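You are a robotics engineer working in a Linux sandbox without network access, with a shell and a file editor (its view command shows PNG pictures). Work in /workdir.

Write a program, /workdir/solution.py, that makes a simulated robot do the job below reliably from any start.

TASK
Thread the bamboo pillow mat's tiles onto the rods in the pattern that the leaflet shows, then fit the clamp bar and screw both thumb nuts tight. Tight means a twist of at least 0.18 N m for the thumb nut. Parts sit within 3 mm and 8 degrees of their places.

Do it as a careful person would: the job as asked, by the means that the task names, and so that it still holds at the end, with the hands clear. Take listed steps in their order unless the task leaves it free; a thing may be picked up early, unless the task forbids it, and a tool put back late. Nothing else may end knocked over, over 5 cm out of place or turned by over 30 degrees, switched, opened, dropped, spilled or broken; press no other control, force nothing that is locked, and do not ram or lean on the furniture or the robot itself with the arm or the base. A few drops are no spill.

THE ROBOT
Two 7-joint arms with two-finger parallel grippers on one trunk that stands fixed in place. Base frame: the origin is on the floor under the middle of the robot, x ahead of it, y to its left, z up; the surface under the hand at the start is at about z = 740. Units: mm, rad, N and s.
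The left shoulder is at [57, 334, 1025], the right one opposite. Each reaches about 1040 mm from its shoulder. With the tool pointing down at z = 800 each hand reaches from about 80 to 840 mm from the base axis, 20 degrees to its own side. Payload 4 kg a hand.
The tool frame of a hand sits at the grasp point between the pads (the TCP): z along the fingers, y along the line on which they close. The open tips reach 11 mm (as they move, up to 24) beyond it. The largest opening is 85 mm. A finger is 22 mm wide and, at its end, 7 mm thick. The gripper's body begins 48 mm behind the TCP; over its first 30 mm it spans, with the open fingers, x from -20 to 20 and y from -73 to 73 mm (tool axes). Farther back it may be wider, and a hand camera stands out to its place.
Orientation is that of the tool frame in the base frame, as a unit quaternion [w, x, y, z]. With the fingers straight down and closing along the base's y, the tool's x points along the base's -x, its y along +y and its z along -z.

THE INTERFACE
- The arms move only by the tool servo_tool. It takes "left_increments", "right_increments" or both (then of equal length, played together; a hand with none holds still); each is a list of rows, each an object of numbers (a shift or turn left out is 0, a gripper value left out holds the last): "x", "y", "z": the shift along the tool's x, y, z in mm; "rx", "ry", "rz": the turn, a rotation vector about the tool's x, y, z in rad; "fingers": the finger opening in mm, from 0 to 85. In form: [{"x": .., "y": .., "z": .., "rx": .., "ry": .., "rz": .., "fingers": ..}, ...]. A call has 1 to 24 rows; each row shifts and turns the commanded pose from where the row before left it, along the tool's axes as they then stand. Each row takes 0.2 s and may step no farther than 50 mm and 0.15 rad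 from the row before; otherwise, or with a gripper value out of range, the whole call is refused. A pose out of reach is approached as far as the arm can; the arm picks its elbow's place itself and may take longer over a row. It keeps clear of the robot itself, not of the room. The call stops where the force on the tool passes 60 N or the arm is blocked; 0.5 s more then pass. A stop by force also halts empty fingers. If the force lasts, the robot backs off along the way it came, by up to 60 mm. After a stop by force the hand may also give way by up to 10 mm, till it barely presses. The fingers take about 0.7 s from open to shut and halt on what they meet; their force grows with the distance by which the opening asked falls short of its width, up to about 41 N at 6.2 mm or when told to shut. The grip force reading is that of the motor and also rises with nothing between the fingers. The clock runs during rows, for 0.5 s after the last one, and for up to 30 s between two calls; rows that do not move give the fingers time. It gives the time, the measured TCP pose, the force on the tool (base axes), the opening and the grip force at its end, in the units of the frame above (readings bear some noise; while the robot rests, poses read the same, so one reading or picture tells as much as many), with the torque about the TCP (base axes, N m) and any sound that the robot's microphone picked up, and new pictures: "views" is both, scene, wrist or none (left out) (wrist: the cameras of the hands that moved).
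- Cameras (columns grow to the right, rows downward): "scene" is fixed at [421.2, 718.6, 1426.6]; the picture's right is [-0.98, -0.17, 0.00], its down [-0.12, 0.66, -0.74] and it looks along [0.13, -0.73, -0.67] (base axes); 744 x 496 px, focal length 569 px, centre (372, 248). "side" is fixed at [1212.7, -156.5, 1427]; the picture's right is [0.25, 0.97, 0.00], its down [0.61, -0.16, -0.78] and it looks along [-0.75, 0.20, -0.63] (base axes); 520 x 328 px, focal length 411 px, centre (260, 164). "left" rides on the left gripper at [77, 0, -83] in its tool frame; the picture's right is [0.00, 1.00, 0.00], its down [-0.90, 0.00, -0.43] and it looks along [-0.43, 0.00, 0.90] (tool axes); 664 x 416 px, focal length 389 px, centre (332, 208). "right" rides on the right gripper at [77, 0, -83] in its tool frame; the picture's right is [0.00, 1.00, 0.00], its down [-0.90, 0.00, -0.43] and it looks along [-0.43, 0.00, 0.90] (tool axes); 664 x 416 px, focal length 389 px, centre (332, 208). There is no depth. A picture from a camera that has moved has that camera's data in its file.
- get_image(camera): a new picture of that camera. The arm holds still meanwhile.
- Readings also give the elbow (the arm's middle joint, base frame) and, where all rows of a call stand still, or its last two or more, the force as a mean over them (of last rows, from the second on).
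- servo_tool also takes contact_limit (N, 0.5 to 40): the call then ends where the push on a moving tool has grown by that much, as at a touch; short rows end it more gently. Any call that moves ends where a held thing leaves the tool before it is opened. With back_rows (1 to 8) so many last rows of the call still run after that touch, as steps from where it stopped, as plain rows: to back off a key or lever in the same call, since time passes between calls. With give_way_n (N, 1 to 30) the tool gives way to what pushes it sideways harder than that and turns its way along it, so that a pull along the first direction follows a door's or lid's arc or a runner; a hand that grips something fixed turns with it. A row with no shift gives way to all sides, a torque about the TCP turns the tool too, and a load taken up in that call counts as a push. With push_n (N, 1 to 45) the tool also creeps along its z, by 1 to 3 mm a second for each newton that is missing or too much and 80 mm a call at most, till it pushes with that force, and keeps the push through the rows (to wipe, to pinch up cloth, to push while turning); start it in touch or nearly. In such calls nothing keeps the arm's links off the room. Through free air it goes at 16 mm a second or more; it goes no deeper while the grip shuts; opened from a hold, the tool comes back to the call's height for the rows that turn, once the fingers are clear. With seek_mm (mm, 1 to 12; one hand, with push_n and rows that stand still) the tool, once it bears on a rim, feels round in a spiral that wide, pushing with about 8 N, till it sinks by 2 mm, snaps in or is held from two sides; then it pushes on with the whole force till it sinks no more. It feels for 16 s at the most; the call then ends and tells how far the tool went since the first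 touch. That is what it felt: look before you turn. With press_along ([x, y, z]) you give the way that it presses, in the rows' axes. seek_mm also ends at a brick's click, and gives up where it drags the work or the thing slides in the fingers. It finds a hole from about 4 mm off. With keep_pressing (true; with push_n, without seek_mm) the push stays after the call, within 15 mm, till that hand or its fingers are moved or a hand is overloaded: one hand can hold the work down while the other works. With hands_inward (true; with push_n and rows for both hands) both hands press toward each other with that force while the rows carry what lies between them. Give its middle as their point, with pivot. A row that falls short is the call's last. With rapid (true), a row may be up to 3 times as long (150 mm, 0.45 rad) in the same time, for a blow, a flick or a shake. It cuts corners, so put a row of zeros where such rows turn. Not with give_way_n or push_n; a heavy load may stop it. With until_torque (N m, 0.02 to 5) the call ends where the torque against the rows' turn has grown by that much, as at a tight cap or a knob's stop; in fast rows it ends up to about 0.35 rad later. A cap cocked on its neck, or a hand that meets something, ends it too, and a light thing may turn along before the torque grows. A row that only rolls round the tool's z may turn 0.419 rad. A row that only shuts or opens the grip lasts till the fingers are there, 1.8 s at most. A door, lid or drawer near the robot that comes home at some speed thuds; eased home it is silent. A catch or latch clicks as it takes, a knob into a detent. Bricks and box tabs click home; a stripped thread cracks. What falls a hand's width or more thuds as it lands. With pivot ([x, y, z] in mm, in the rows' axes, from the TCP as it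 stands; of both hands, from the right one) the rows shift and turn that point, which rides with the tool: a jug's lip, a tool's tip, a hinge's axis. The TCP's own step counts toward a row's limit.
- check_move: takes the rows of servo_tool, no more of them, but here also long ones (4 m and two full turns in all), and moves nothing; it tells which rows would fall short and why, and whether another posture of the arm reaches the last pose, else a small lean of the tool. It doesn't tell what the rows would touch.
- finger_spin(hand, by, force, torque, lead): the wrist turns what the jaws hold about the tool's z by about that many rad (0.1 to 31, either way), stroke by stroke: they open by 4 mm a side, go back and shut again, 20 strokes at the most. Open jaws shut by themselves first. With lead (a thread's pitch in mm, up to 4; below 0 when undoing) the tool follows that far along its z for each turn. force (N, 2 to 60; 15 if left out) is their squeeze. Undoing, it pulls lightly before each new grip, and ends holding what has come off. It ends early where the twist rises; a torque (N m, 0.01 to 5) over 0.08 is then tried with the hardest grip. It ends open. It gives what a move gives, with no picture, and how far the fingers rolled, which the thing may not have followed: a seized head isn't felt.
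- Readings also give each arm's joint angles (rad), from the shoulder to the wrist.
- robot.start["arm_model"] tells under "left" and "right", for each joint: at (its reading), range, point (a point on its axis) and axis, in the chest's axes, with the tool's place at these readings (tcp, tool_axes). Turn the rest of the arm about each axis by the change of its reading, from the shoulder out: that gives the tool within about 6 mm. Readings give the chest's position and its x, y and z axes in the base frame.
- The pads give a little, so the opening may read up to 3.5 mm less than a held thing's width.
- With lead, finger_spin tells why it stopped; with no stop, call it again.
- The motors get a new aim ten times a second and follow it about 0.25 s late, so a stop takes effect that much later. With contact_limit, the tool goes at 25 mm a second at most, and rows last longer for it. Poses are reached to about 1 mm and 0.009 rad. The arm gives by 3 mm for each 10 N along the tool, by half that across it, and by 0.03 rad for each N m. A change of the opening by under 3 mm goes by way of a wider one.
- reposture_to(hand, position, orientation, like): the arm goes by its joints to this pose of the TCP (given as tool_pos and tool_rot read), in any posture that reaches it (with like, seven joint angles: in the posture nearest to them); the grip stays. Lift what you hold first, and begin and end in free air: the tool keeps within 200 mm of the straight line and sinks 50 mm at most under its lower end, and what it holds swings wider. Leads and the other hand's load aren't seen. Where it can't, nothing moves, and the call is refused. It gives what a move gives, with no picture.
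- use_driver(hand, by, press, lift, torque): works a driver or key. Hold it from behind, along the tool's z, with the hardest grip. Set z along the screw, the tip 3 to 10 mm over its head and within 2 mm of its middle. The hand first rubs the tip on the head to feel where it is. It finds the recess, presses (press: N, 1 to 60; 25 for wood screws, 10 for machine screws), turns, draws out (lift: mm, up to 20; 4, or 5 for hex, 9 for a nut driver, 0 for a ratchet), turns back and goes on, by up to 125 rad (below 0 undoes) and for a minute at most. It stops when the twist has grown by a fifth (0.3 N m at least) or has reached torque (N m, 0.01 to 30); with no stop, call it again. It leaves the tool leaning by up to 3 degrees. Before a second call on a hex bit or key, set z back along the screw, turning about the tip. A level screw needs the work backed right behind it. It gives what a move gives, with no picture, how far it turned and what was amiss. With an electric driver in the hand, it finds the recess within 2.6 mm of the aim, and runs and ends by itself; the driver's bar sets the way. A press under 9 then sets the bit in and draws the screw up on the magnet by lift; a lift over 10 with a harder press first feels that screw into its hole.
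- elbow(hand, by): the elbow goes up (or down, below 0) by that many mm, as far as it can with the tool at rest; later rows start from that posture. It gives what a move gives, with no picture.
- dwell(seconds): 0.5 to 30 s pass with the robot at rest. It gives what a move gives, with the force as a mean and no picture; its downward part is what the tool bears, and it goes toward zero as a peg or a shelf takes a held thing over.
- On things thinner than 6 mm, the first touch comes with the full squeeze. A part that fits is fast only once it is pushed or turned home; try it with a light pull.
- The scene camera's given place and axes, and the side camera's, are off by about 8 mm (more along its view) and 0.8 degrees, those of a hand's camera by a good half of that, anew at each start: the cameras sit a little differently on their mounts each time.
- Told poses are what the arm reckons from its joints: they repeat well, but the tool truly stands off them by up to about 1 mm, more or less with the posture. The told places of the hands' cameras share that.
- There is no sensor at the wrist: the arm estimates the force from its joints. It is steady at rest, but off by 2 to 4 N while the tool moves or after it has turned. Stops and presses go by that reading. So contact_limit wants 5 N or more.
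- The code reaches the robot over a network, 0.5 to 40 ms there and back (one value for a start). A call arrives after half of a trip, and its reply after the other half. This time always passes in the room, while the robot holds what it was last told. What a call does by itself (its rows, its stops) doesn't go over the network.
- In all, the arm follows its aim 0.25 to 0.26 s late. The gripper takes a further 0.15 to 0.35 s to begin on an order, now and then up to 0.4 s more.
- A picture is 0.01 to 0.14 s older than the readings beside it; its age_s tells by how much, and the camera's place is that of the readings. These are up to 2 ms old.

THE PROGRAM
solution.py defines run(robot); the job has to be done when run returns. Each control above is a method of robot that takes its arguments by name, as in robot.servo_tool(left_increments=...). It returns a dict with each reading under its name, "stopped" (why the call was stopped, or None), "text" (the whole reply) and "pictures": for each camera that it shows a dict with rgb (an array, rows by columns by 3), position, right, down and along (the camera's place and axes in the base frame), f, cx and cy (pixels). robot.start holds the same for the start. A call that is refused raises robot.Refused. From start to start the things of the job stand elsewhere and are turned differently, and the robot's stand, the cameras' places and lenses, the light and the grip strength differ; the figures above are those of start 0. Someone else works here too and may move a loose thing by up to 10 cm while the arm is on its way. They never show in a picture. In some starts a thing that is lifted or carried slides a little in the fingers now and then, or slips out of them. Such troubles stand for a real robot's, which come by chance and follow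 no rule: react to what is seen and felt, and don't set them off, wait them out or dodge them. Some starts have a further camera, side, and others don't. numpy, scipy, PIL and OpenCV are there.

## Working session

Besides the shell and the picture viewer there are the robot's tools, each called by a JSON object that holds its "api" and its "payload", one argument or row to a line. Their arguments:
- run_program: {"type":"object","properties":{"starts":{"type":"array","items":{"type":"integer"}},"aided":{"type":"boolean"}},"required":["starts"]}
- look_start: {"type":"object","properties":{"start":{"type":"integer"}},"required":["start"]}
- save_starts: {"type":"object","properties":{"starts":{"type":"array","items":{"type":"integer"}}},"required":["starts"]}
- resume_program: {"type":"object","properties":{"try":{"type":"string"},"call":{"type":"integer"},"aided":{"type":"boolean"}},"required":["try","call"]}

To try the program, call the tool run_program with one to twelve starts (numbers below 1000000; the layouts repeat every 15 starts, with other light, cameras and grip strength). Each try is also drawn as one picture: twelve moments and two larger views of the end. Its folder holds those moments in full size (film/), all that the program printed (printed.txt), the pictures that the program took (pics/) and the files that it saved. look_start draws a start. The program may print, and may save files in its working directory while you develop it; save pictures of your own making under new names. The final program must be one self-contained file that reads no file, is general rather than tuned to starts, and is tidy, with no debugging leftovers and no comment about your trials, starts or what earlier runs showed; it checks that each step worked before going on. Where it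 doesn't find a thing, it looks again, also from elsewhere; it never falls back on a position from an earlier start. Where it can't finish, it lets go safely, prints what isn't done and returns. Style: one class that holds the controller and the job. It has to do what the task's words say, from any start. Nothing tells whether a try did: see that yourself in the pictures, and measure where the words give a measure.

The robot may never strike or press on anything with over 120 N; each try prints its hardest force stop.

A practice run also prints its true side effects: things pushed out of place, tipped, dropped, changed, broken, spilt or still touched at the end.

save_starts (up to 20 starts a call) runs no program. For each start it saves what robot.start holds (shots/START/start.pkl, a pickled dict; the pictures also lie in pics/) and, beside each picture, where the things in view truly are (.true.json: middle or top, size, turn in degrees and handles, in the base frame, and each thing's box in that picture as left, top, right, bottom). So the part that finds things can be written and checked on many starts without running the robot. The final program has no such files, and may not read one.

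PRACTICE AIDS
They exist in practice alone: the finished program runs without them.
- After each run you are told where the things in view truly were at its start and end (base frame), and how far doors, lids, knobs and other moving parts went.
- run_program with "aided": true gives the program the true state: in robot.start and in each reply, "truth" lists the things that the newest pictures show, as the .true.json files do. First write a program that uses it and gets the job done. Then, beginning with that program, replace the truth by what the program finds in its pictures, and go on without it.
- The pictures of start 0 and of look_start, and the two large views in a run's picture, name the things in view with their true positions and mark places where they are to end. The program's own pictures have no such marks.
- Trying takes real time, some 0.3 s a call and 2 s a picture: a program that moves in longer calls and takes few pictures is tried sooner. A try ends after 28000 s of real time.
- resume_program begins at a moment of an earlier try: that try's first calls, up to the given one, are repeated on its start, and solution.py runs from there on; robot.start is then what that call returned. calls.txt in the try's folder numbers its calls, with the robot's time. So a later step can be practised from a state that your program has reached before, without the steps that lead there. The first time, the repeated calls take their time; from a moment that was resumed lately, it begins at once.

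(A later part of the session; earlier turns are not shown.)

```bash
cd /workdir; head -c 29000 dev/p2_job.py
```

```text
# ---------------------------------------------------------------- grips and places

SAFE = TABLE + ROD_TOPS.max() + 20
HOVER = 50.0
PLAY = 10.0
TILTS = (0, 0.2, -0.2, 0.35, -0.35, 0.5, -0.55, 0.65, 0.8, 0.95)
CAMERA = np.array([77.0, 0, -83])
LOOSE = (10, 10, 10, 0.02, 0.02, 0.05)
NUDGES = ((0, 0), (0, 0), (1.2, 0), (-1.2, 0), (0, 1.2), (0, -1.2), (2.4, 0), (-2.4, 0))
LEAD = 0.8
TWIST_WANTED, TWIST_LEAST = 0.36, 0.26


class Stuck(Exception):
    """The job cannot go on."""


def make_slots():
    """The places of all parts on the block, in the order of the work."""
    slots = []
    for row, kinds in enumerate(PATTERN):
        spans = np.array([len(PARTS[kind].holes) for kind in kinds])
        middles = RODS[0] + PITCH * (np.cumsum(spans) - (spans + 1) / 2)
        for k in np.argsort(spans, kind="stable"):
            slots.append(Record(kind=kinds[k], x=middles[k], z=BASE + row * PARTS[kinds[k]].size[2],
                                name=f"tile {k + 1} of row {row + 1}"))
    top = slots[-1].z + PARTS["light"].size[2]
    slots.append(Record(kind="bar", x=0.0, z=top, name="the clamp bar"))
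    for x, name in ((RODS[0], "the thumb nut by the red mark"), (RODS[-1], "the other thumb nut")):
        slots.append(Record(kind="nut", x=x, z=top + PARTS["bar"].size[2], name=name))
    for slot in slots:
        slot.done = False
    return slots


def upright(pose):
    return pose[2, 2] > 0.9


def grips(part):
    """Ways to take a part as it lies: the tool's pose, its tilt and the width between the pads."""
    size = np.array(PARTS[part.kind].size)
    corners = placed(part.pose, grid(*bounds(part.kind)))
    if part.kind == "nut" and upright(part.pose):
        sides = [(heading, size[0]) for heading in np.arange(6) * PI / 6]
    else:
        sides = [(np.arctan2(axis[0], -axis[1]), width) for axis, width in zip(part.pose[:3, :3].T, size)
                 if abs(axis[2]) < 0.3 and width < 60]
    height = np.ptp(corners[:, 2])
    for (heading, width), back, tilt in product(sides, (0, PI), TILTS):
        corner = 0.0 if height > 20 else -6 * np.clip(tilt / 0.3, -1, 1)
        level = max(height - 14, 2.5 + (11 - abs(corner)) * abs(np.sin(tilt)))
        anchor = np.append(corners[:, :2].mean(0), corners[:, 2].min() + level)
        tool = pointing_down(anchor, heading + back, tilt) @ frame((-corner, 0, -fingertip(width)))
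        yield Record(part=part, tool=tool, tilt=tilt, width=width, held=inv(tool) @ part.pose)


def as_row(step):
    return dict(zip(("x", "y", "z", "rx", "ry", "rz"), map(float, np.r_[place_of(step), rotation_of(step)])))


def sweep(start, goal, turning):
    """Even steps between two tool poses, with the heading turned by the given angle."""
    shift = place_of(goal) - place_of(start)
    lean = rotation_of(frame(rotation=-turning * UP) @ goal @ inv(start))
    count = int(max(norm(shift) / 42, np.hypot(turning, norm(lean)) / 0.135)) + 1
    return [shifted(shifted(start, share * shift, share * lean), 0, share * turning * UP)
            for share in np.linspace(0, 1, count + 1)]


def in_range(arm, tool):
    """The pose, moved toward the shoulder or away from it as far as the arm asks."""
    outward = unit((placed(tool, -HAND * UP) - arm.shoulder) * [1, 1, 0])
    for _ in range(80):
        way = int(too_near(arm, tool)) - int(too_far(arm, tool))
        if not way:
            break
        tool = shifted(tool, 4 * way * outward)
    return tool


def headroom(tool, opening, load):
    """How far the hand and its load are above the height at which they pass over the rods."""
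    low = lowest(tool, opening)
    if load:
        low = min(low, placed(tool @ load.held, grid(*bounds(load.kind)))[:, 2].min())
    return low - SAFE


def column(arm, tool, opening, load=None):
    """The way from a pose up to the height of travel."""
    rise = max(-headroom(tool, opening, load), 0)
    heights = np.linspace(0, rise, 1 + int(np.ceil(rise / 28)))
    return [tool] + [in_range(arm, shifted(tool, height * UP)) for height in heights[1:]]


def room(tool, opening, load, points):
    """The least distance of the hand and its load from the points."""
    gap = clearance(tool, hand_boxes(opening), points)
    return min(gap, clearance(tool @ load.held, bounds(load.kind)[None], points)) if load else gap


def grip_room(arm, grip, points):
    """How much room the hand has as it takes a part, or sets it down, and lifts it."""
    opening, load = grip.width + PLAY, Record(kind=grip.part.kind, held=grip.held)
    own = placed(grip.tool @ grip.held, body(load.kind))
    if lowest(grip.tool, grip.width) < TABLE + 0.5 or clearance(grip.tool, hand_boxes(opening), own) < 2:
        return 0.0
    way = column(arm, grip.tool, opening, load)
    return min([room(way[0], opening, None, points)] + [room(tool, opening, load, points) for tool in way[1:]])


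def reachable(arm, tool):
    return within_reach(arm, tool) and within_reach(arm, shifted(tool, HOVER * UP))


def over(arm, slot, held, turned, height):
    """The tool's pose that has a held part's underside at a height over its place."""
    return arm.block @ frame((slot.x, 0, height), turned * UP) @ inv(held)


class MatBuilder:
    """Finds the parts with the hand cameras and builds the mat, one arm at a time."""

    def __init__(self, robot):
        self.robot = robot
        self.readings = robot.start
        self.arms = [self.make_arm("left", 1), self.make_arm("right", -1)]
        self.active = None
        self.slots = make_slots()
        self.block = self.leaflet = None
        self.parts = []

    def make_arm(self, name, side):
        start = self.robot.start
        joints = start["arm_model"][name]["point"]
        shoulder = np.append(joints[0][:2], joints[1][2]) @ np.array(start["chest axes"]) + start["chest position"]
        arm = Record(name=name, side=side, shoulder=shoulder, mount=np.eye(4), table_colour=None, block=None,
                     opening=85.0, load=None, parked=False)
        arm.aim = self.measured(arm)
        arm.home = dict(position=self.reading(arm, "tool_pos"), orientation=self.reading(arm, "tool_rot"),
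                        like=self.reading(arm, "joint angles"))
        return arm

    # ------------------------------------------------------------ moving

    def reading(self, arm, name):
        return self.readings[f"{arm.name}_{name}"]

    def measured(self, arm):
        w, x, y, z = self.reading(arm, "tool_rot")
        return frame(self.reading(arm, "tool_pos"), Rotation.from_quat([x, y, z, w]).as_rotvec())

    def servo(self, arm, rows, aim, **options):
        """Plays rows and tells if the hand got to the aim; the next rows count from where it is."""
        self.readings = self.robot.servo_tool(**{f"{arm.name}_increments": rows}, **options)
        pose = self.measured(arm)
        turn = rotation_of(pose @ inv(aim))
        arrived = not self.readings["stopped"] and apart(pose, aim) < 7 and norm(turn) < 0.03
        arm.aim = shifted(pose, 0, -0.7 * turn) if arrived else pose
        return arrived

    def play(self, arm, poses, step=48.0, turn=0.145, opening=None, **options):
        """Moves through the poses; tells whether the hand got to the last."""
        poses = list(poses)
        while poses:
            path = [arm.aim]
            while poses and len(path) < 24:
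                steps = between(path[-1], poses[0], step, turn)
                if len(path) + len(steps) <= 24:
                    poses.pop(0)
                path += steps[:24 - len(path)]
            rows = [as_row(inv(a) @ b) for a, b in zip(path, path[1:])] + [{}]
            if opening is not None:
                rows[0]["fingers"] = arm.opening = float(opening)
                opening = None
            if not self.servo(arm, rows, path[-1], **options):
                return False
        return True

    def feel(self, arm, poses, step=5.0, limit=8):
        """Moves slowly and stops at a touch."""
        return self.play(arm, poses, step, contact_limit=limit)

    def fingers(self, arm, opening):
        self.servo(arm, [{"fingers": float(opening)}], arm.aim)
        arm.opening = max(self.reading(arm, "width"), opening)

    def holding(self, arm):
        """Whether the hand still has its load; a load that is gone is forgotten."""
        if arm.load and not -5 < self.reading(arm, "width") - arm.load.width < 2.5:
            arm.load = None
        return arm.load is not None

    def crossing(self, arm, start, goal):
        """The way at the height of travel; it keeps off the leaflet and the end of the wrist's roll."""
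        angles = self.reading(arm, "joint angles")
        turning = wrap(heading_of(goal) - heading_of(start))
        rolls = [posture(arm, pose).roll + PI * (angles[5] < 0) for pose in sweep(start, goal, turning)]
        roll = np.unwrap([arm.side * angles[6]] + rolls)[-1]
        if abs(roll) > PI + 0.1:
            turning += 2 * PI * np.sign(roll)
        for limit in (np.inf, 750, 680, 610, 540):
            a, b = (shifted(pose, min(limit - pose[0, 3], 0) * X) for pose in (start, goal))
            way = [in_range(arm, shifted(pose, max(-headroom(pose, arm.opening, arm.load), 0) * UP))
                   for pose in sweep(a, b, turning)]
            if all(room(pose, arm.opening, arm.load, self.leaflet_points()) > 20 for pose in way):
                break
        return way

    def travel(self, arm, goal, opening=None):
        """Goes up, across and down to a pose, the other arm out of the way; tells if it got there."""
        for other in self.arms:
            if other is not arm and not other.parked:
                self.park(other)
        self.active, arm.parked = arm, False
        return self.go(arm, goal, opening)

    def go(self, arm, goal, opening=None):
        loaded = self.holding(arm)
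        for attempt in range(3):
            if attempt == 2 or self.reading(arm, "joint angles")[1] < 0:
                self.unwind(arm)
            rise = column(arm, arm.aim, arm.opening, arm.load)
            fall = column(arm, goal, arm.opening if opening is None else opening, arm.load)[::-1]
            way = self.crossing(arm, rise[-1], fall[0]) + fall[:1]
            if opening is None:
                arrived = self.play(arm, rise + way)
            else:
                arrived = self.play(arm, rise[1:]) and self.play(arm, way, opening=opening)
            if arrived:
                return self.feel(arm, fall[1:], 45, limit=10)
            if loaded and not self.holding(arm):
                break
        return False

    def unwind(self, arm):
        """Takes an arm that has twisted itself up back to the posture that it began in."""
        top = column(arm, arm.aim, arm.opening, arm.load)[-1]
        self.play(arm, [top, in_range(arm, shifted(top, 80 * UP + min(600 - top[0, 3], 0) * X))])
        try:
            self.readings = self.robot.reposture_to(hand=arm.name, **arm.home)
        except self.robot.Refused:
            return
        arm.aim = self.measured(arm)

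    def park(self, arm):
        arm.parked = self.go(arm, pointing_down((410, 540 * arm.side, 1040), PI + 0.9 * arm.side))

    # ------------------------------------------------------------ what stands in the way

    def leaflet_points(self):
        return np.empty((0, 3)) if self.leaflet is None else placed(self.leaflet, LEAFLET)

    def rod_points(self):
        return placed(self.block, np.vstack([grid((x, 0, BASE), (x, 0, top), 4) for x, top in zip(RODS, ROD_TOPS)]))

    def fixtures(self):
        """The block, the parts on it and the leaflet, as convex bodies."""
        bodies = [placed(self.block, grid(*BLOCK))]
        bodies += [placed(self.block @ frame((slot.x, 0, slot.z)), grid(*bounds(slot.kind)))
                   for slot in self.slots if slot.done]
        return bodies + ([] if self.leaflet is None else [placed(self.leaflet, on_board(grid(*BOARD)))])

    def obstacles(self, but=None):
        mat = grid((RODS[0] - 12, -6.5, BASE), (RODS[-1] + 12, 6.5, ROD_TOPS.min()), 8)
        loose = [placed(part.pose, grid(*bounds(part.kind), 6)) for part in self.parts if part is not but]
        return np.vstack([placed(self.block, np.r_[grid(*BLOCK, 9), mat]), self.rod_points(),
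                          self.leaflet_points(), *loose])

    # ------------------------------------------------------------ looking

    def shoot(self, arm):
        picture = self.robot.get_image(camera=arm.name)["pictures"][arm.name]
        return Record(arm=arm, picture=picture, tool=self.measured(arm), width=self.reading(arm, "width"))

    def view_of(self, shot):
        view = make_view(shot.picture, shot.arm.mount, shot.arm.table_colour)
        view.whole = Record(**vars(view))
        return without(view, [placed(shot.tool, grid(*box)) for box in finger_boxes(shot.width)])

    def look(self, arm):
        return self.view_of(self.shoot(arm))

    def shoot_at(self, arm, target, swing=0.0, distance=400):
        """A picture of a place on the table, from the arm's side of it or swung round from there."""
        target = np.append(target[:2], TABLE)
        back = unit((arm.shoulder - target) * [1, 1, 0])
        straight = pointing_down(target, np.arctan2(back[1], back[0]) + arm.side * swing)
        for lean, extra in product((0, 0.15, -0.15, 0.3, -0.3, 0.45, -0.45, 0.6), (0, 50)):
            sight = CAMERA + (distance + extra) * unit(np.array([-0.33, 0, 1]))
            tool = shifted(straight, 0, lean * np.cross(UP, back)) @ frame(-sight)
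            if (within_reach(arm, tool) and headroom(tool, arm.opening, arm.load) >= 0
                    and room(tool, arm.opening, arm.load, self.leaflet_points()) > 25):
                opening = None if arm.load or arm.opening < 1 else 0
                return self.shoot(arm) if self.travel(arm, tool, opening) else None
        return None

    def side_views(self, arm):
        """Views of the mat from both its sides, near where the hand is, with the side that each shows."""
        start = column(arm, arm.aim, arm.opening, arm.load)[-1]
        sides = sorted((1, -1), key=lambda side: side * arm.block[:3, 1] @ (place_of(start) - arm.shoulder))
        for side, distance in product(sides, (120, 80)):
            tool = in_range(arm, shifted(start, side * distance * arm.block[:3, 1]))
            if room(tool, arm.opening, arm.load, self.leaflet_points()) > 20 and self.travel(arm, tool):
                yield side, self.look(arm)

    def nearer_arm(self, point):
        return min(self.arms, key=lambda arm: norm(arm.shoulder[:2] - point[:2]) - 80 * (arm is self.active))

    def block_edges(self, view, pose, rods=True):
        boxes = [bounds(slot.kind) + (slot.x, 0, slot.z) for slot in self.slots if slot.done]
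        return block_model(placed(inv(pose), place_of(view.pose)), boxes, rods)

    def sight_block(self, view):
        """The block's pose and matched edges in a view, from where it was or from its red mark."""
        guesses = [thing.pose for thing in find_marked(view) if thing.kind == "block"]
        guesses += [] if self.block is None else [self.block]
        fits = []
        for deeper, guess in product((0, -12, 12, -24, 24), guesses):
            guess = shifted(guess, deeper * unit(placed(guess, MARK.mean(0)) - place_of(view.pose)))
            rough = fit(view, self.block_edges(view, guess, rods=False), guess, LOOSE, (12, 8, 5, 4, 3)).pose
            found = fit(view, self.block_edges(view, rough), rough, LOOSE, (3, 2, 2))
            if found.score > 0.72 and len(found.matches.points) > 80:
                fits.append(found)
                if found.score > 0.85:
                    break
        return max(fits, key=lambda found: found.score, default=None)

    def set_block(self, pose):
        self.block = standing(place_of(pose), yaw_of(pose))
        for arm in self.arms:
            arm.block = self.block

    def calibrate_cameras(self, shots):
        """Works out how the cameras sit on their mounts; gives the names of those that saw the block."""
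        sightings = []
        for shot in shots:
            view = self.view_of(shot)
            found = self.sight_block(view)
            if found:
                sightings.append(Record(name=shot.arm.name, camera=told_camera(shot.picture), f=view.f,
                                        centre=view.centre, matches=found.matches, pose=found.pose))
        if sightings:
            self.set_block(max(sightings, key=lambda sighting: len(sighting.matches.points)).pose)
            mounts, block = calibrate(sightings, self.block)
            self.set_block(block)
            for arm in self.arms:
                arm.mount = mounts.get(arm.name, arm.mount)
        return [sighting.name for sighting in sightings]

    def note_leaflet(self, views):
        sightings = [thing for view in views for thing in find_marked(view) if thing.kind == "leaflet"]
        if sightings:
            self.leaflet = max(sightings, key=lambda thing: thing.score).pose

    def missing(self):
        """The kinds of which fewer loose parts are known than are still needed."""
        wanted = [slot.kind for slot in self.slots if not slot.done]
        kinds = [part.kind for part in self.parts] + [arm.load.kind for arm in self.arms if arm.load]
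        return [kind for kind in PARTS if kinds.count(kind) < wanted.count(kind)]

    def note(self, view, fallen=()):
        """Brings the list of loose parts up to date with what a view shows."""
        view = without(view, self.fixtures())
        found = find_parts(view)
        for kind in fallen:
            found += find_fallen(without(view, [placed(part.pose, body(part.kind)) for part in found]), kind)
        for part in self.parts:
            seen, inside, _ = cover(view, placed(part.pose, body(part.kind)), view.masks[PARTS[part.kind].colour])
            gone = seen > 0.95 and inside < 0.05
            if not gone and all(norm(middle(part) - middle(other)) > 16 for other in found):
                found.append(part)
        self.parts = found

    def search(self, found, near):
        """Looks over the table, from near a place outward and then from other sides, till found() holds."""
        places = sorted(grid((340, -440), (860, 440), 190), key=lambda place: norm(place - near[:2]))
        for swing, place in product((0.5, 1.9, -1.4), [near[:2]] + places):
            if found():
                break
            shot = self.shoot_at(self.nearer_arm(place), place, swing, 340)
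            if shot:
                view = self.view_of(shot)
                if self.leaflet is None:
                    self.note_leaflet([view])
                self.note(view, self.missing())
        return found()

    def survey(self):
        """Finds the block, the leaflet and the parts, and calibrates both hand cameras."""
        shots = []
        for swing, aside in ((0.5, 210), (1.6, 60), (-1.2, 380)):
            for arm, x in product(self.arms, (400, 620, 830)):
                shots.append(self.shoot_at(arm, np.array([x, aside * arm.side]), swing))
            shots = [shot for shot in shots if shot]
            for arm in self.arms:
                colours = [chroma(shot.picture["rgb"][:250:2, ::2]) for shot in shots if shot.arm is arm]
                arm.table_colour = np.median(np.reshape(colours, (-1, 2)), 0)
            if self.calibrate_cameras(shots):
                break
        else:
            raise Stuck("the block with the rods is nowhere to be seen")
        self.note_leaflet(map(self.view_of, shots))
        seen = []
        for swings in ((0.3, 1.7, 3.1, 4.5), (1.0, 2.4, -0.5, -1.1)):
            for arm, swing in product(self.arms[::-1], swings):
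                if seen.count(arm.name) < 3:
                    shots.append(self.shoot_at(arm, place_of(self.block), swing, 340))
            shots = [shot for shot in shots if shot]
            seen = self.calibrate_cameras(shots)
        views = [self.view_of(shot) for shot in shots]
        self.note_leaflet(views)
        for view in views:
            self.note(view)

    def measure_load(self, arm, view):
        """Finds how the part sits in the fingers, also if it has slid."""
        load, tool = arm.load, self.measured(arm)
        model, shape = MODELS[load.kind], body(load.kind)
        across = abs(load.held[1, :3])
        spread = np.r_[4 - 2.5 * across, 0.004 + 0.1 * across]
        found = fit(view.whole, model, tool @ load.held, spread)
        if found.score < 0.68:
            pad = frame((0, 0, 17))
            slides = product(range(-12, 13, 3), range(-6, 19, 3), np.linspace(-0.6, 0.6, 13))
            guesses = [tool @ pad @ frame((x, 0, z), tilt * Y) @ inv(pad) @ load.held for x, z, tilt in slides]
            guesses.sort(key=lambda pose: -likeness(view.whole, placed(pose, shape), view.masks[model.colour], 0.3))
            fits = [found] + [fit(view.whole, model, guess, spread, (8, 6, 4, 3, 2, 2)) for guess in guesses[:12]]
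            found = max(fits, key=lambda result: result.score)
        if found.score < 0.45:
            return False
        load.held = inv(tool) @ found.pose
        return True

    def measure_block(self, arm, view):
        """Finds the block as this arm's camera has it in its present posture."""
        if arm.load:
            view = without(view, [placed(self.measured(arm) @ arm.load.held, body(arm.load.kind))])
        found = fit(view, self.block_edges(view, arm.block), arm.block, (1.2, 1.5, 0.7, 0.004, 0.002, 0.01))
        if found.score < 0.65 or len(found.matches.points) < 30:
            return False
        arm.block = self.block = standing(placed(found.pose, ROD_TOPS.min() * UP), yaw_of(found.pose))
        return True

    def find_block(self, arm):
        """Looks for the block from beside its place and, if it is not there, from farther off."""
        if any(self.measure_block(arm, view) for _, view in self.side_views(arm)):
            return
        for distance, swing in product((380, 450), (0.5, 1.9, -1.4)):
            shot = self.shoot_at(arm, place_of(self.block), swing, distance)
            found = shot and self.sight_block(self.view_of(shot))
            if found:
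                self.set_block(found.pose)
                return
        raise Stuck("the block with the rods is no longer to be seen")

    # ------------------------------------------------------------ planning

    def delivery(self, arm, slot, held, width):
        """The best way round to bring a part onto its rods, and the height at which to let it go."""
        rods, board, boxes = self.rod_points(), self.leaflet_points(), hand_boxes(width)
        lift = ROD_TOPS.max() - 4 if slot.kind == "nut" else slot.z
        ways = []
        for turned in np.arange(0, 2 * PI, PI / 6 if slot.kind == "nut" else PI):
            top = over(arm, slot, held, turned, SAFE - TABLE)
            if not within_reach(arm, top) or (slot.kind != "nut" and abs(held[1, 1]) < 0.9):
                continue
            for drop in range(0, 81 if slot.kind in PATTERN[0] else 1, 3):
                low = over(arm, slot, held, turned, lift + drop)
                if clearance(low, boxes, rods) > 3.2:
                    if within_reach(arm, low) and clearance(low, boxes, board) > 12:
                        state = posture(arm, top)
                        cost = (max(drop - 63, 0) / 20 + max(state.stretch - 690, 0) / 60
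                                + abs(state.roll) / 20 + (abs(state.roll) > 2.8))
                        ways.append(Record(turned=turned, height=lift + drop, cost=cost))
                    break
        return min(ways, key=lambda way: way.cost, default=None)

    def effort(self, arm, grip):
        state = posture(arm, grip.tool)
        return (2 * abs(grip.tilt) + (grip.tilt < 0) / 10 + (arm is not self.active) / 4 + abs(state.roll) / 20
                + (abs(state.roll) > 2.8) / 2 + max(state.stretch - 690, 0) / 60 + grip.part.misses
                + max(-arm.side * grip.tool[1, 3], 0) / 400)

    def direct_grips(self, slot, parts, known):
        """Grips by which a part can go straight onto its rods, the easiest first."""
        ways = []
        for arm, part in product(self.arms, parts):
            for grip in grips(part) if upright(part.pose) else ():
                if abs(grip.tilt) < 0.6 and reachable(arm, grip.tool):
                    key = arm.name, grip.tilt, grip.width
                    if key not in known:
                        known[key] = self.delivery(arm, slot, grip.held, grip.width)
                    if known[key]:
                        grip.arm, grip.spot = arm, None
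                        grip.cost = self.effort(arm, grip) + known[key].cost
                        ways.append(grip)
        return sorted(ways, key=lambda grip: grip.cost)

    def free_spot(self, arm, slot, grip, known):
        """A place to stand a gripped part on, from which it can go straight onto its rods."""
        points = self.obstacles(grip.part)
        flipped = frame(PARTS[slot.kind].size[2] * UP, PI * X)
        best = np.array([500, np.clip(self.block[1, 3], -100, 100)])
        for at in sorted(grid((340, -320), (660, 320), 40), key=lambda at: norm(at - best)):
            if norm(points[:, :2] - at, axis=1).min() < 55:
                continue
            for yaw, held in product(np.arange(8) * PI / 4, (grip.held, grip.held @ flipped)):
                part = Record(kind=slot.kind, pose=standing(at, yaw), misses=0)
                down = Record(part=part, tool=part.pose @ inv(held), held=held, width=grip.width)
                if (down.tool[2, 2] < -0.4 and reachable(arm, down.tool) and posture(arm, down.tool).bend > 0.5
                        and grip_room(arm, down, points) > 15
                        and any(grip_room(way.arm, way, points) > 15
                                for way in self.direct_grips(slot, [part], known)[:2])):
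                    return down
        return None

    def plan(self, slot):
        """Chooses a part, an arm and a grip; a part that cannot go straight on is first moved or stood up."""
        parts, known = [part for part in self.parts if part.kind == slot.kind], {}
        points = {id(part): self.obstacles(part) for part in parts}
        direct = self.direct_grips(slot, parts, known)
        indirect = [Record(**vars(grip), arm=arm) for arm, part in product(self.arms, parts)
                    for grip in grips(part) if reachable(arm, grip.tool) and abs(grip.held[1, 2]) < 0.3]
        indirect.sort(key=lambda grip: self.effort(grip.arm, grip))
        for least in (7.0, 3.0):
            for grip in direct:
                if grip_room(grip.arm, grip, points[id(grip.part)]) > least:
                    return grip
            for grip in indirect:
                if upright(grip.part.pose) or abs(grip.tilt) >= 0.5:
                    if grip_room(grip.arm, grip, points[id(grip.part)]) > least:
                        grip.spot = self.free_spot(grip.arm, slot, grip, known)
                        if grip.spot:
                            return grip
        return None

    def longest_stroke(self, slot):
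        """The arm, grip and first heading with which a nut can be turned farthest at one go."""
        rods, board = placed(self.block, np.c_[RODS, 0 * RODS, ROD_TOPS][[0, -1]]), self.leaflet_points()
        strokes = []
        for arm, grip in product(self.arms, grips(Record(kind="nut", pose=np.eye(4)))):
            if abs(wrap(heading_of(grip.tool))) > 0.1:
                continue
            run = []
            for turned in np.arange(0, -4 * PI, -PI / 12):
                tools = [over(arm, slot, grip.held, turned, height) for height in (slot.z, SAFE - TABLE)]
                free = all(within_reach(arm, tool) and abs(posture(arm, tool).roll) < 2.75
                           and room(tool, grip.width + PLAY, None, board) > 18
                           and room(tool, grip.width, None, rods) > 8 for tool in tools)
                run = run + [turned] if free else []
                if len(run) > 2 and len(run) % 2:
                    angle = run[0] - run[-1]
                    strokes.append(Record(arm=arm, grip=grip, turned=run[0], angle=angle,
                                          worth=angle * (1 - abs(grip.tilt) / 2) + 0.3 * (arm is self.active)))
        if not strokes:
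            raise Stuck(f"{slot.name} is out of reach")
        return max(strokes, key=lambda stroke: stroke.worth)

    # ------------------------------------------------------------ handling

    def pick(self, plan):
        """Looks at the part from close by, and takes it if it is still as planned."""
        arm, kind = plan.arm, plan.part.kind
        plan.part.misses += 1
        if not self.travel(arm, shifted(plan.tool, HOVER * UP), plan.width + PLAY):
            return False
        view = self.look(arm)
        self.parts = [part for part in self.parts if part is not plan.part]
        self.note(view)
 
```

```bash
cd /workdir; tail -c +28800 dev/p2_job.py
```

```text
(plan.tool, HOVER * UP), plan.width + PLAY):
            return False
        view = self.look(arm)
        self.parts = [part for part in self.parts if part is not plan.part]
        self.note(view)
        near = [part for part in self.parts if part.kind == kind and apart(part.pose, plan.part.pose) < 20]
        part = near[0] if near else confirm(view, kind, plan.part.pose, (10, 7, 5, 3, 2))
        if not part:
            return False
        self.parts = [other for other in self.parts if other is not part] + [part]
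        part.misses = plan.part.misses
        grip = min(grips(part), key=lambda grip: norm(rotation_of(grip.tool @ inv(plan.tool))))
        if (grip.width != plan.width or norm(rotation_of(grip.tool @ inv(plan.tool))) > 0.3
                or grip_room(arm, grip, self.obstacles(part)) < 2):
            return False
        if not self.feel(arm, [shifted(grip.tool, 30 * UP), grip.tool]):
            return False
        self.fingers(arm, 0)
        held = grip.held if plan.spot is None else grip.held @ inv(plan.held) @ plan.spot.held
        arm.load = Record(kind=kind, held=held, width=grip.width)
        if not self.holding(arm):
            self.fingers(arm, grip.width + PLAY)
            return False
        self.parts = [other for other in self.parts if other is not part]
        return True

    def let_go(self, arm):
        self.fingers(arm, arm.load.width + PLAY)
        arm.load = None

    def set_down(self, arm, spot):
        """Stands the held part on the table."""
        pose = spot.part.pose
        if not (self.travel(arm, shifted(pose @ inv(arm.load.held), HOVER * UP)) and self.holding(arm)):
            return
        self.measure_load(arm, self.look(arm))
        tool = pose @ inv(arm.load.held)
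        if self.feel(arm, [shifted(tool, 6 * UP)]):
            self.feel(arm, [shifted(tool, -0.8 * UP)], 1.5, limit=6)
        if self.holding(arm):
            self.let_go(arm)
            self.parts.append(spot.part)

    def put_aside(self, arm, slot):
        """Stands a part that is still in the hand on a free place."""
        for _ in range(3):
            if self.holding(arm):
                spot = self.free_spot(arm, slot, Record(**vars(arm.load), part=None), {})
                if spot:
                    self.set_down(arm, spot)
        if self.holding(arm):
            raise Stuck("there is no place to put down the part in the hand")

    def load_height(self, arm):
        return (self.measured(arm) @ arm.load.held)[2, 3] - TABLE

    def line_up(self, arm, slot):
        """Brings the held part over its rods, by pictures that show both; gives the way to go on."""
        block_found = False
        for _ in range(6):
            way = self.holding(arm) and self.delivery(arm, slot, arm.load.held, arm.load.width)
            if not way:
                return None
            if not self.travel(arm, over(arm, slot, arm.load.held, way.turned, SAFE - TABLE + 1)):
                continue
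            view = self.look(arm)
            if not self.holding(arm) or not self.measure_load(arm, view):
                return None
            if not self.measure_block(arm, view) and not block_found:
                self.find_block(arm)
                block_found = True
                continue
            goal = over(arm, slot, arm.load.held, way.turned, SAFE - TABLE + 1)
            if apart(goal, arm.aim) < 5 and norm(rotation_of(goal @ inv(arm.aim))) < 0.05:
                return way
        return None

    def thread(self, arm, slot):
        """Lowers the held part onto its rods as far as the hand can follow, and lets it go."""
        tips = ROD_TOPS[abs(RODS - slot.x) < PARTS[slot.kind].size[0] / 2]
        for nudge in NUDGES:
            way = self.line_up(arm, slot)
            if not way:
                return False
            aside = arm.block[:3, :2] @ nudge
            above, entered, low = (shifted(over(arm, slot, arm.load.held, way.turned, height), aside)
                                   for height in (tips.max() + 3, tips.min() - 5, way.height))
            level = shifted(above, (arm.aim[2, 3] - above[2, 3]) * UP)
            down = self.feel(arm, [level] + between(level, above, 5) + between(above, entered, 2), limit=7)
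            if not self.holding(arm):
                return False
            if down or self.load_height(arm) < tips.min() - 2:
                for limit in (8, 12):
                    if self.feel(arm, [shifted(arm.aim, (low[2, 3] - arm.aim[2, 3]) * UP)], limit=limit):
                        break
                if not self.holding(arm):
                    return True
                if self.load_height(arm) < max(way.height + 4, tips.min() - 25):
                    self.let_go(arm)
                    return True
        return False

    def seated(self, arm, slot):
        """Checks from the side that a part of the right colour is down in its place."""
        (low, high), colour = bounds(slot.kind), PARTS[slot.kind].colour
        for side, view in self.side_views(arm):
            face = grid((low[0] + 3, side * high[1], 2), (high[0] - 3, side * high[1], high[2] - 2))
            seen, inside, _ = cover(view, placed(arm.block @ frame((slot.x, 0, slot.z)), face), view.masks[colour])
            if seen > 0.4 and inside > 0.7:
                slot.done = True
                self.note(view)
                return True
        return False

    # ------------------------------------------------------------ the nuts

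    def screw(self, arm, angle, step, **options):
        """Turns the held nut clockwise along its thread, by so much in each row."""
        centre = place_of(arm.aim @ arm.load.held)
        poses = [frame(centre - LEAD * turn / (2 * PI) * UP, -turn * UP) @ frame(-centre) @ arm.aim
                 for turn in np.linspace(0, angle, 1 + int(np.ceil(angle / step)))[1:]]
        return self.play(arm, poses, turn=1.01 * step, **options)

    def start_nut(self, arm, slot):
        """Feels the held nut onto the end of its rod, and lets it go there."""
        for _ in range(4):
            way = self.line_up(arm, slot)
            if not way:
                return False
            self.feel(arm, [over(arm, slot, arm.load.held, way.turned, ROD_TOPS.max() + 2)])
            self.servo(arm, [{}, {}], arm.aim, push_n=6, seek_mm=4, press_along=(-arm.aim[2, :3]).tolist())
            if not self.holding(arm):
                return False
            if -7 < self.load_height(arm) - ROD_TOPS.max() < -1.8:
                self.screw(arm, 0.5, 0.1)
                self.let_go(arm)
                return True
        return False

    def twist(self, arm):
        """The torque on the hand about the upright through its load."""
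        lever = place_of(arm.aim) - place_of(arm.aim @ arm.load.held)
        return self.reading(arm, "wrist_torque")[2] + np.cross(lever / 1000, self.reading(arm, "contact_force"))[2]

    def tighten(self, arm, angle):
        """Turns the nut in small steps while the twist is low; gives the twist that letting go takes away."""
        self.fingers(arm, 0)
        slack = self.twist(arm)
        for _ in range(int(angle / 0.05)):
            self.screw(arm, 0.05, 0.05)
            if self.twist(arm) - slack > TWIST_WANTED:
                break
        held = self.twist(arm)
        self.fingers(arm, arm.load.width + PLAY)
        return held - self.twist(arm)

    def measure_nut(self, arm, slot, height):
        """The nut's place on its rod, in the block's frame, if it is there."""
        view = self.look(arm)
        self.measure_block(arm, view)
        fits = [fit(view, MODELS["nut"], arm.block @ frame((slot.x, 0, z)), (0.7, 0.7, 3, 0.005, 0.005, 0.001))
                for z in (height, height - 3, height + 3)]
        found = max(fits, key=lambda result: result.score)
        return place_of(inv(arm.block) @ found.pose) if found.score > 0.6 else None

    def fasten(self, slot):
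        """Runs the nut down its rod stroke by stroke, and tightens it."""
        stroke = self.longest_stroke(slot)
        arm, grip = stroke.arm, stroke.grip
        height, resisted = ROD_TOPS.max() - 3, False
        for _ in range(int(100 / stroke.angle)):
            if not self.travel(arm, over(arm, slot, grip.held, stroke.turned, SAFE - TABLE - 2), grip.width + PLAY):
                continue
            at = self.measure_nut(arm, slot, height)
            if at is None:
                return False
            height = at[2]
            if not self.feel(arm, [arm.block @ frame(at - 0.5 * UP, stroke.turned * UP) @ inv(grip.held)]):
                continue
            arm.load = Record(kind="nut", held=grip.held, width=grip.width)
            if height < slot.z + 2 and resisted:
                slot.done = self.tighten(arm, min(stroke.angle, 0.6)) > TWIST_LEAST
                arm.load, resisted = None, False
                if slot.done:
                    return True
            else:
                self.fingers(arm, grip.width - 3)
                resisted = not self.screw(arm, stroke.angle, 0.24, rapid=True, until_torque=0.2) or height < slot.z + 1
                self.let_go(arm)
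        return False

    # ------------------------------------------------------------ the job

    def install(self, slot):
        """Fetches a part of the right kind and fits it, anew if it is lost on the way."""
        for _ in range(10):
            plan = self.plan(slot)
            if plan is None:
                if not self.search(lambda: self.plan(slot), place_of(self.active.aim)):
                    raise Stuck(f"no part for {slot.name} can be found and taken")
                continue
            arm = plan.arm
            if self.pick(plan):
                if plan.spot:
                    self.set_down(arm, plan.spot)
                elif slot.kind == "nut":
                    if self.start_nut(arm, slot) and self.fasten(slot):
                        return
                elif self.thread(arm, slot) and self.seated(arm, slot):
                    return
                self.put_aside(arm, slot)
            if not self.search(lambda: slot.kind not in self.missing(), place_of(arm.aim)):
                raise Stuck(f"the part for {slot.name} is lost")
        raise Stuck(f"{slot.name} could not be fitted")

    def run(self):
        try:
            self.survey()
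            self.search(lambda: self.leaflet is not None and not self.missing(), place_of(self.block))
            for slot in self.slots:
                self.install(slot)
        except (Stuck, self.robot.Refused) as trouble:
            print(f"Stopped: {trouble}.")
        for arm in self.arms:
            self.park(arm)
        left = [slot.name for slot in self.slots if not slot.done]
        print("Not done: " + ", ".join(left) + "." if left else "The mat is built and both nuts are tight.")


def run(robot):
    MatBuilder(robot).run()
```

```bash
cd /workdir; cat dev/p3_dev.py; cat dev/lib.py; cat build.py; cat dev/e3.py; cat /tmp/t.py
```

```text
# ================================================================ development only
import pickle, time, traceback, os
np.set_printoptions(suppress=True, precision=1, linewidth=200)
LOG = open('log.txt', 'w')
SHOTS = []
VERBOSE = [False]
LIMIT = 6000


def log(*a):
    print(f'[{Proxy.n}]', *a, file=LOG, flush=True)


class Proxy:
    n = 0

    def __init__(self, robot):
        self.r, self.start, self.Refused = robot, robot.start, robot.Refused

    def __getattr__(self, name):
        def call(**kw):
            Proxy.n += 1
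            out = getattr(self.r, name)(**kw)
            if out.get('stopped'):
                log('   STOPPED', out['stopped'].replace('stopped in ', '').split(';')[0][:90])
            extra = {k: v for k, v in out.items() if k not in ('t', 'text', 'pictures', 'stopped', 'truth') and not k.startswith(('left_', 'right_', 'chest', 'taken', 'stop')) and 'joints allow' not in k}
            if extra:
                log('   extra', name, extra)
            return out
        return call


def show(v):
    if isinstance(v, np.ndarray) and v.shape == (4, 4):
        return f'<{v[0,3]:.1f} {v[1,3]:.1f} {v[2,3]:.1f} y{np.degrees(yaw_of(v)):.1f}>'
    if isinstance(v, Record):
        if hasattr(v, 'shoulder'): return v.name[0].upper()
        if hasattr(v, 'done'): return v.kind + ':' + v.name
        if hasattr(v, 'rgb') or hasattr(v, 'picture'): return 'pic'
        return '{' + ' '.join(f'{k}={show(x)}' for k, x in vars(v).items() if k not in ('matches', 'held', 'home')) + '}'
    if isinstance(v, (float, np.floating)): return f'{v:.2f}'
    if callable(v): return 'f'
    return str(v)


_fit = fit
LAST = []


def fit(*a, **k):
    LAST.append(_fit(*a, **k))
    del LAST[:-20]
    return LAST[-1]


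class Dev(MatBuilder):
    def state(self):
        return {k: v for k, v in vars(self).items() if k not in ('robot', 'readings')}

    def shoot(self, arm):
        shot = super().shoot(arm)
        SHOTS.append(dict(n=Proxy.n, tag=[f.name for f in traceback.extract_stack()[-6:-1] if f.name not in ('wrapped', 'look')][-1], name=arm.name, tool=shot.tool, width=shot.width, state=pickle.dumps(self.state())))
        return shot

    def servo(self, arm, rows, aim, **options):
        t = time.time()
        ok = super().servo(arm, rows, aim, **options)
        m = self.measured(arm)
        e, r = place_of(m) - place_of(aim), rotation_of(m @ inv(aim))
        q = self.reading(arm, 'joint angles')
        if (not ok and not self.readings['stopped']) or (ok and norm(e) > 3) or min(q[1], q[5]) < 0:
            log('   off', arm.name, ok, show(m), e, 1000 * r, q)
        if VERBOSE[0] and (arm.load or len(rows) == 1):
            log('    .', len(rows), list(options), show(m), 'e', e, 'F', self.reading(arm, 'contact_force'), 'Tz', self.reading(arm, 'wrist_torque')[2], 'w', self.reading(arm, 'width'), 'g', self.reading(arm, 'grip_force'), 'q7', q[6], 't', self.readings['t'], f'real {time.time() - t:.0f}')
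        if time.time() - T0 > LIMIT:
            raise SystemError('real time is up')
        return ok

    def start_nut(self, arm, slot):
        VERBOSE[0] = True
        ok = super().start_nut(arm, slot)
        log('  start_nut ->', ok)
        return ok

    def load_height(self, arm):
        h = super().load_height(arm)
        if arm.load.kind == 'nut':
            log('   nut height', round(h, 1))
        return h

    def measure_nut(self, arm, slot, height):
        at = super().measure_nut(arm, slot, height)
        log('  NUT', at, round(max(f.score for f in LAST[-3:]), 2), 'real', round(time.time() - T0))
        return at

    def calibrate_cameras(self, shots):
        seen = super().calibrate_cameras(shots)
        log('calib', len(shots), ''.join(n[0] for n in seen), *[f'{place_of(a.mount)}{1000 * rotation_of(a.mount)}' for a in self.arms])
        return seen

    def measure_load(self, arm, view):
        before = arm.load.held
        LAST.clear()
        ok = super().measure_load(arm, view)
        d = inv(before) @ arm.load.held
        log('  load', ok, 'score', f'{LAST[0].score:.2f} {max(f.score for f in LAST):.2f}', 'moved', place_of(d), (1000 * rotation_of(d)).round(), 'y', round(arm.load.held[1, 3], 1), 'w', self.reading(arm, 'width'))
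        return ok

    def measure_block(self, arm, view):
        before = arm.block
        ok = super().measure_block(arm, view)
        log('  block', ok, round(LAST[-1].score, 2), len(LAST[-1].matches.points), 'moved', place_of(inv(before) @ arm.block), show(arm.block))
        return ok

    def feel(self, arm, poses, *a, **k):
        ok = super().feel(arm, poses, *a, **k)
        if not ok:
            log('   touch', show(arm.aim), 'goal', show(poses[-1]), 'F', self.reading(arm, 'contact_force'), 'w', self.reading(arm, 'width'))
        return ok

    def install(self, slot):
        if not slot.done:
            pickle.dump(self.state(), open(f'state{Proxy.n}.pkl', 'wb'))
            VERBOSE[0] = False
            log('== install', show(slot), 't', self.readings['t'], 'real', round(time.time() - T0))
            super().install(slot)

    def survey(self):
        if self.block is None:
            super().survey()
            log('block', show(self.block), 'leaflet', show(self.leaflet))
            log('parts', len(self.parts), *[f'{p.kind}{show(p.pose)}{p.score:.1f}' for p in sorted(self.parts, key=lambda p: p.kind)])


def traced(name):
    def wrapped(self, *a, **k):
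        t = time.process_time()
        out = getattr(MatBuilder, name)(self, *a, **k)
        t = time.process_time() - t
        if name not in QUIET or not out or QUIET[name]:
            log(' ', name, *([] if name in ('pick', 'plan') else map(show, a)), '->', show(out), f'cpu {t:.0f}' if t > 3 else '')
        return out
    return wrapped


QUIET = dict(pick=0, thread=0, seated=0, line_up=0, go=0)
for _name in ('plan', 'pick', 'thread', 'seated', 'line_up', 'set_down', 'search', 'find_block', 'go', 'fasten', 'tighten', 'unwind', 'longest_stroke'):
    if hasattr(MatBuilder, _name):
        setattr(Dev, _name, traced(_name))


def run(robot):
    global T0
    T0 = time.time()
    try:
        if RESUME:
            job = Dev.__new__(Dev)
            job.robot, job.readings = Proxy(robot), robot.start
            vars(job).update(pickle.load(open(RESUME, 'rb')))
            Proxy.n = int(RESUME.split('state')[-1][:-4])
        else:
            job = Dev(Proxy(robot))
        globals().get('experiment', Dev.run)(job)
        log('END', [s.name for s in job.slots if not s.done], 't', job.readings['t'], 'real', round(time.time() - T0))
    except Exception:
        log(traceback.format_exc())
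        print('CRASH')
    pickle.dump(SHOTS, open('shots.pkl', 'wb'))
import pickle,json,glob,sys,time
exec(open('/workdir/dev/p1_vision.py').read()+open('/workdir/dev/p2_job.py').read())
np.set_printoptions(suppress=True,precision=1,linewidth=170)
def rundir(r): return glob.glob(f'/workdir/runs/{r}*')[0] if not r.startswith('/') else r
def shots(r):
    S=pickle.load(open(rundir(r)+'/shots.pkl','rb'))
    N=sorted(int(f.split('/')[-1].split('_')[0]) for h in('left','right') for f in glob.glob(rundir(r)+f'/pics/*_{h}.png'))
    for e,k in zip(S[::-1],N[::-1]): e['k']=k
    return S
def picture(r,n,name):
    b=f'{rundir(r)}/pics/{n:03d}_{name}';p=json.load(open(b+'.json'));p['rgb']=cv2.imread(b+'.png')[...,::-1].copy();return p
def job_of(e):
    j=MatBuilder.__new__(MatBuilder);vars(j).update(pickle.loads(e['state']))
    arm=[a for a in j.arms if a.name==e['name']][0];q=Rotation.from_matrix(e['tool'][:3,:3]).as_quat()
    j.readings={arm.name+'_tool_pos':place_of(e['tool']),arm.name+'_tool_rot':q[[3,0,1,2]],arm.name+'_width':e['width']}
    return j,arm
def shot_of(r,e,arm): return Record(arm=arm,picture=picture(r,e['k'],e['name']),tool=e['tool'],width=e['width'])
def draw(v,fits=(),bodies=(),zoom=1,gamma=.75):
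    im=(255*(v.rgb/255)**gamma*(0.7+0.3*v.clear[...,None])).astype(np.uint8);im=np.ascontiguousarray(cv2.resize(im,None,fx=zoom,fy=zoom,interpolation=cv2.INTER_CUBIC))
    for ff in fits:
        er=misfit(v,ff.matches,ff.pose,ff.pose)[0]
        for p,r,w in zip(project(v,placed(ff.pose,ff.matches.points)),er,ff.matches.weights):
            cv2.circle(im,tuple((((p+.5)*zoom-.5)*16).astype(int)),12,(0,255,0) if abs(r)<.9 and w>.2 else (255,0,0),-1,shift=4)
    for b in bodies: cv2.polylines(im,[(((silhouette(v,b)+.5)*zoom-.5)*16).astype(np.int32)],True,(255,0,255),shift=4)
    return im
def sheet(ims,cols,name='a'):
    ims=list(ims)
    while len(ims)%cols: ims.append(ims[0]*0)
    cv2.imwrite(f'/workdir/v/{name}.png',np.vstack([np.hstack(ims[i:i+cols]) for i in range(0,len(ims),cols)])[...,::-1])
"""build.py final | dev [resume_state.pkl] [experiment.py]"""
import sys,os
s=open('dev/p1_vision.py').read()+open('dev/p2_job.py').read()
if sys.argv[1]=='dev':
    res=[os.path.abspath(a) for a in sys.argv[2:] if a.endswith('.pkl')]
    s+=open('dev/p3_dev.py').read()+f'\nRESUME = {res[0] if res else None!r}\n'
    for a in sys.argv[2:]:
        if a.endswith('.py'): s+=open(a).read()
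open('solution.py','w').write(s);compile(s,'solution.py','exec')


LIMIT = 1100


def experiment(job):
    job.survey()
    job.search(lambda: job.leaflet is not None and not job.missing(), place_of(job.block))
    log('missing', job.missing(), 'real', round(time.time() - T0))
    slot = job.slots[17]
    for _ in range(3):
        plan = job.plan(slot)
        if job.pick(plan):
            if not plan.spot:
                break
            job.set_down(plan.arm, plan.spot)
    pickle.dump(job.state(), open(f'state{Proxy.n}.pkl', 'wb'))
    if job.start_nut(plan.arm, slot):
        job.fasten(slot)
exec(open('/workdir/dev/lib.py').read())
R='011_start11';S=[e for e in shots(R) if e['n']<=56]
j,_=job_of(S[-1]);A={a.name:a for a in j.arms}
for a in j.arms:a.mount=np.eye(4)
j.block=standing((403,28),np.radians(-159))
ims=[]
for e in S[:6]+S[12:]:
    v=j.view_of(shot_of(R,e,A[e['name']]))
    F=[]
    for deeper in (0,-12,12):
        g=shifted(j.block,deeper*unit(placed(j.block,MARK.mean(0))-place_of(v.pose)))
        r=fit(v,j.block_edges(v,g,rods=False),g,LOOSE,(12,8,5,4,3)).pose;F.append(fit(v,j.block_edges(v,r),r,LOOSE,(3,2,2)))
    f=max(F,key=lambda f:f.score)
    im=draw(v,[f]);cv2.putText(im,f"{e['n']}{e['name'][0]} {f.score:.2f} {len(f.matches.points)} m{len(find_marked(v))}",(5,25),0,.8,(255,255,0),2);ims.append(cv2.resize(im,None,fx=.75,fy=.75,interpolation=cv2.INTER_AREA))
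sheet(ims[:16],4)
```

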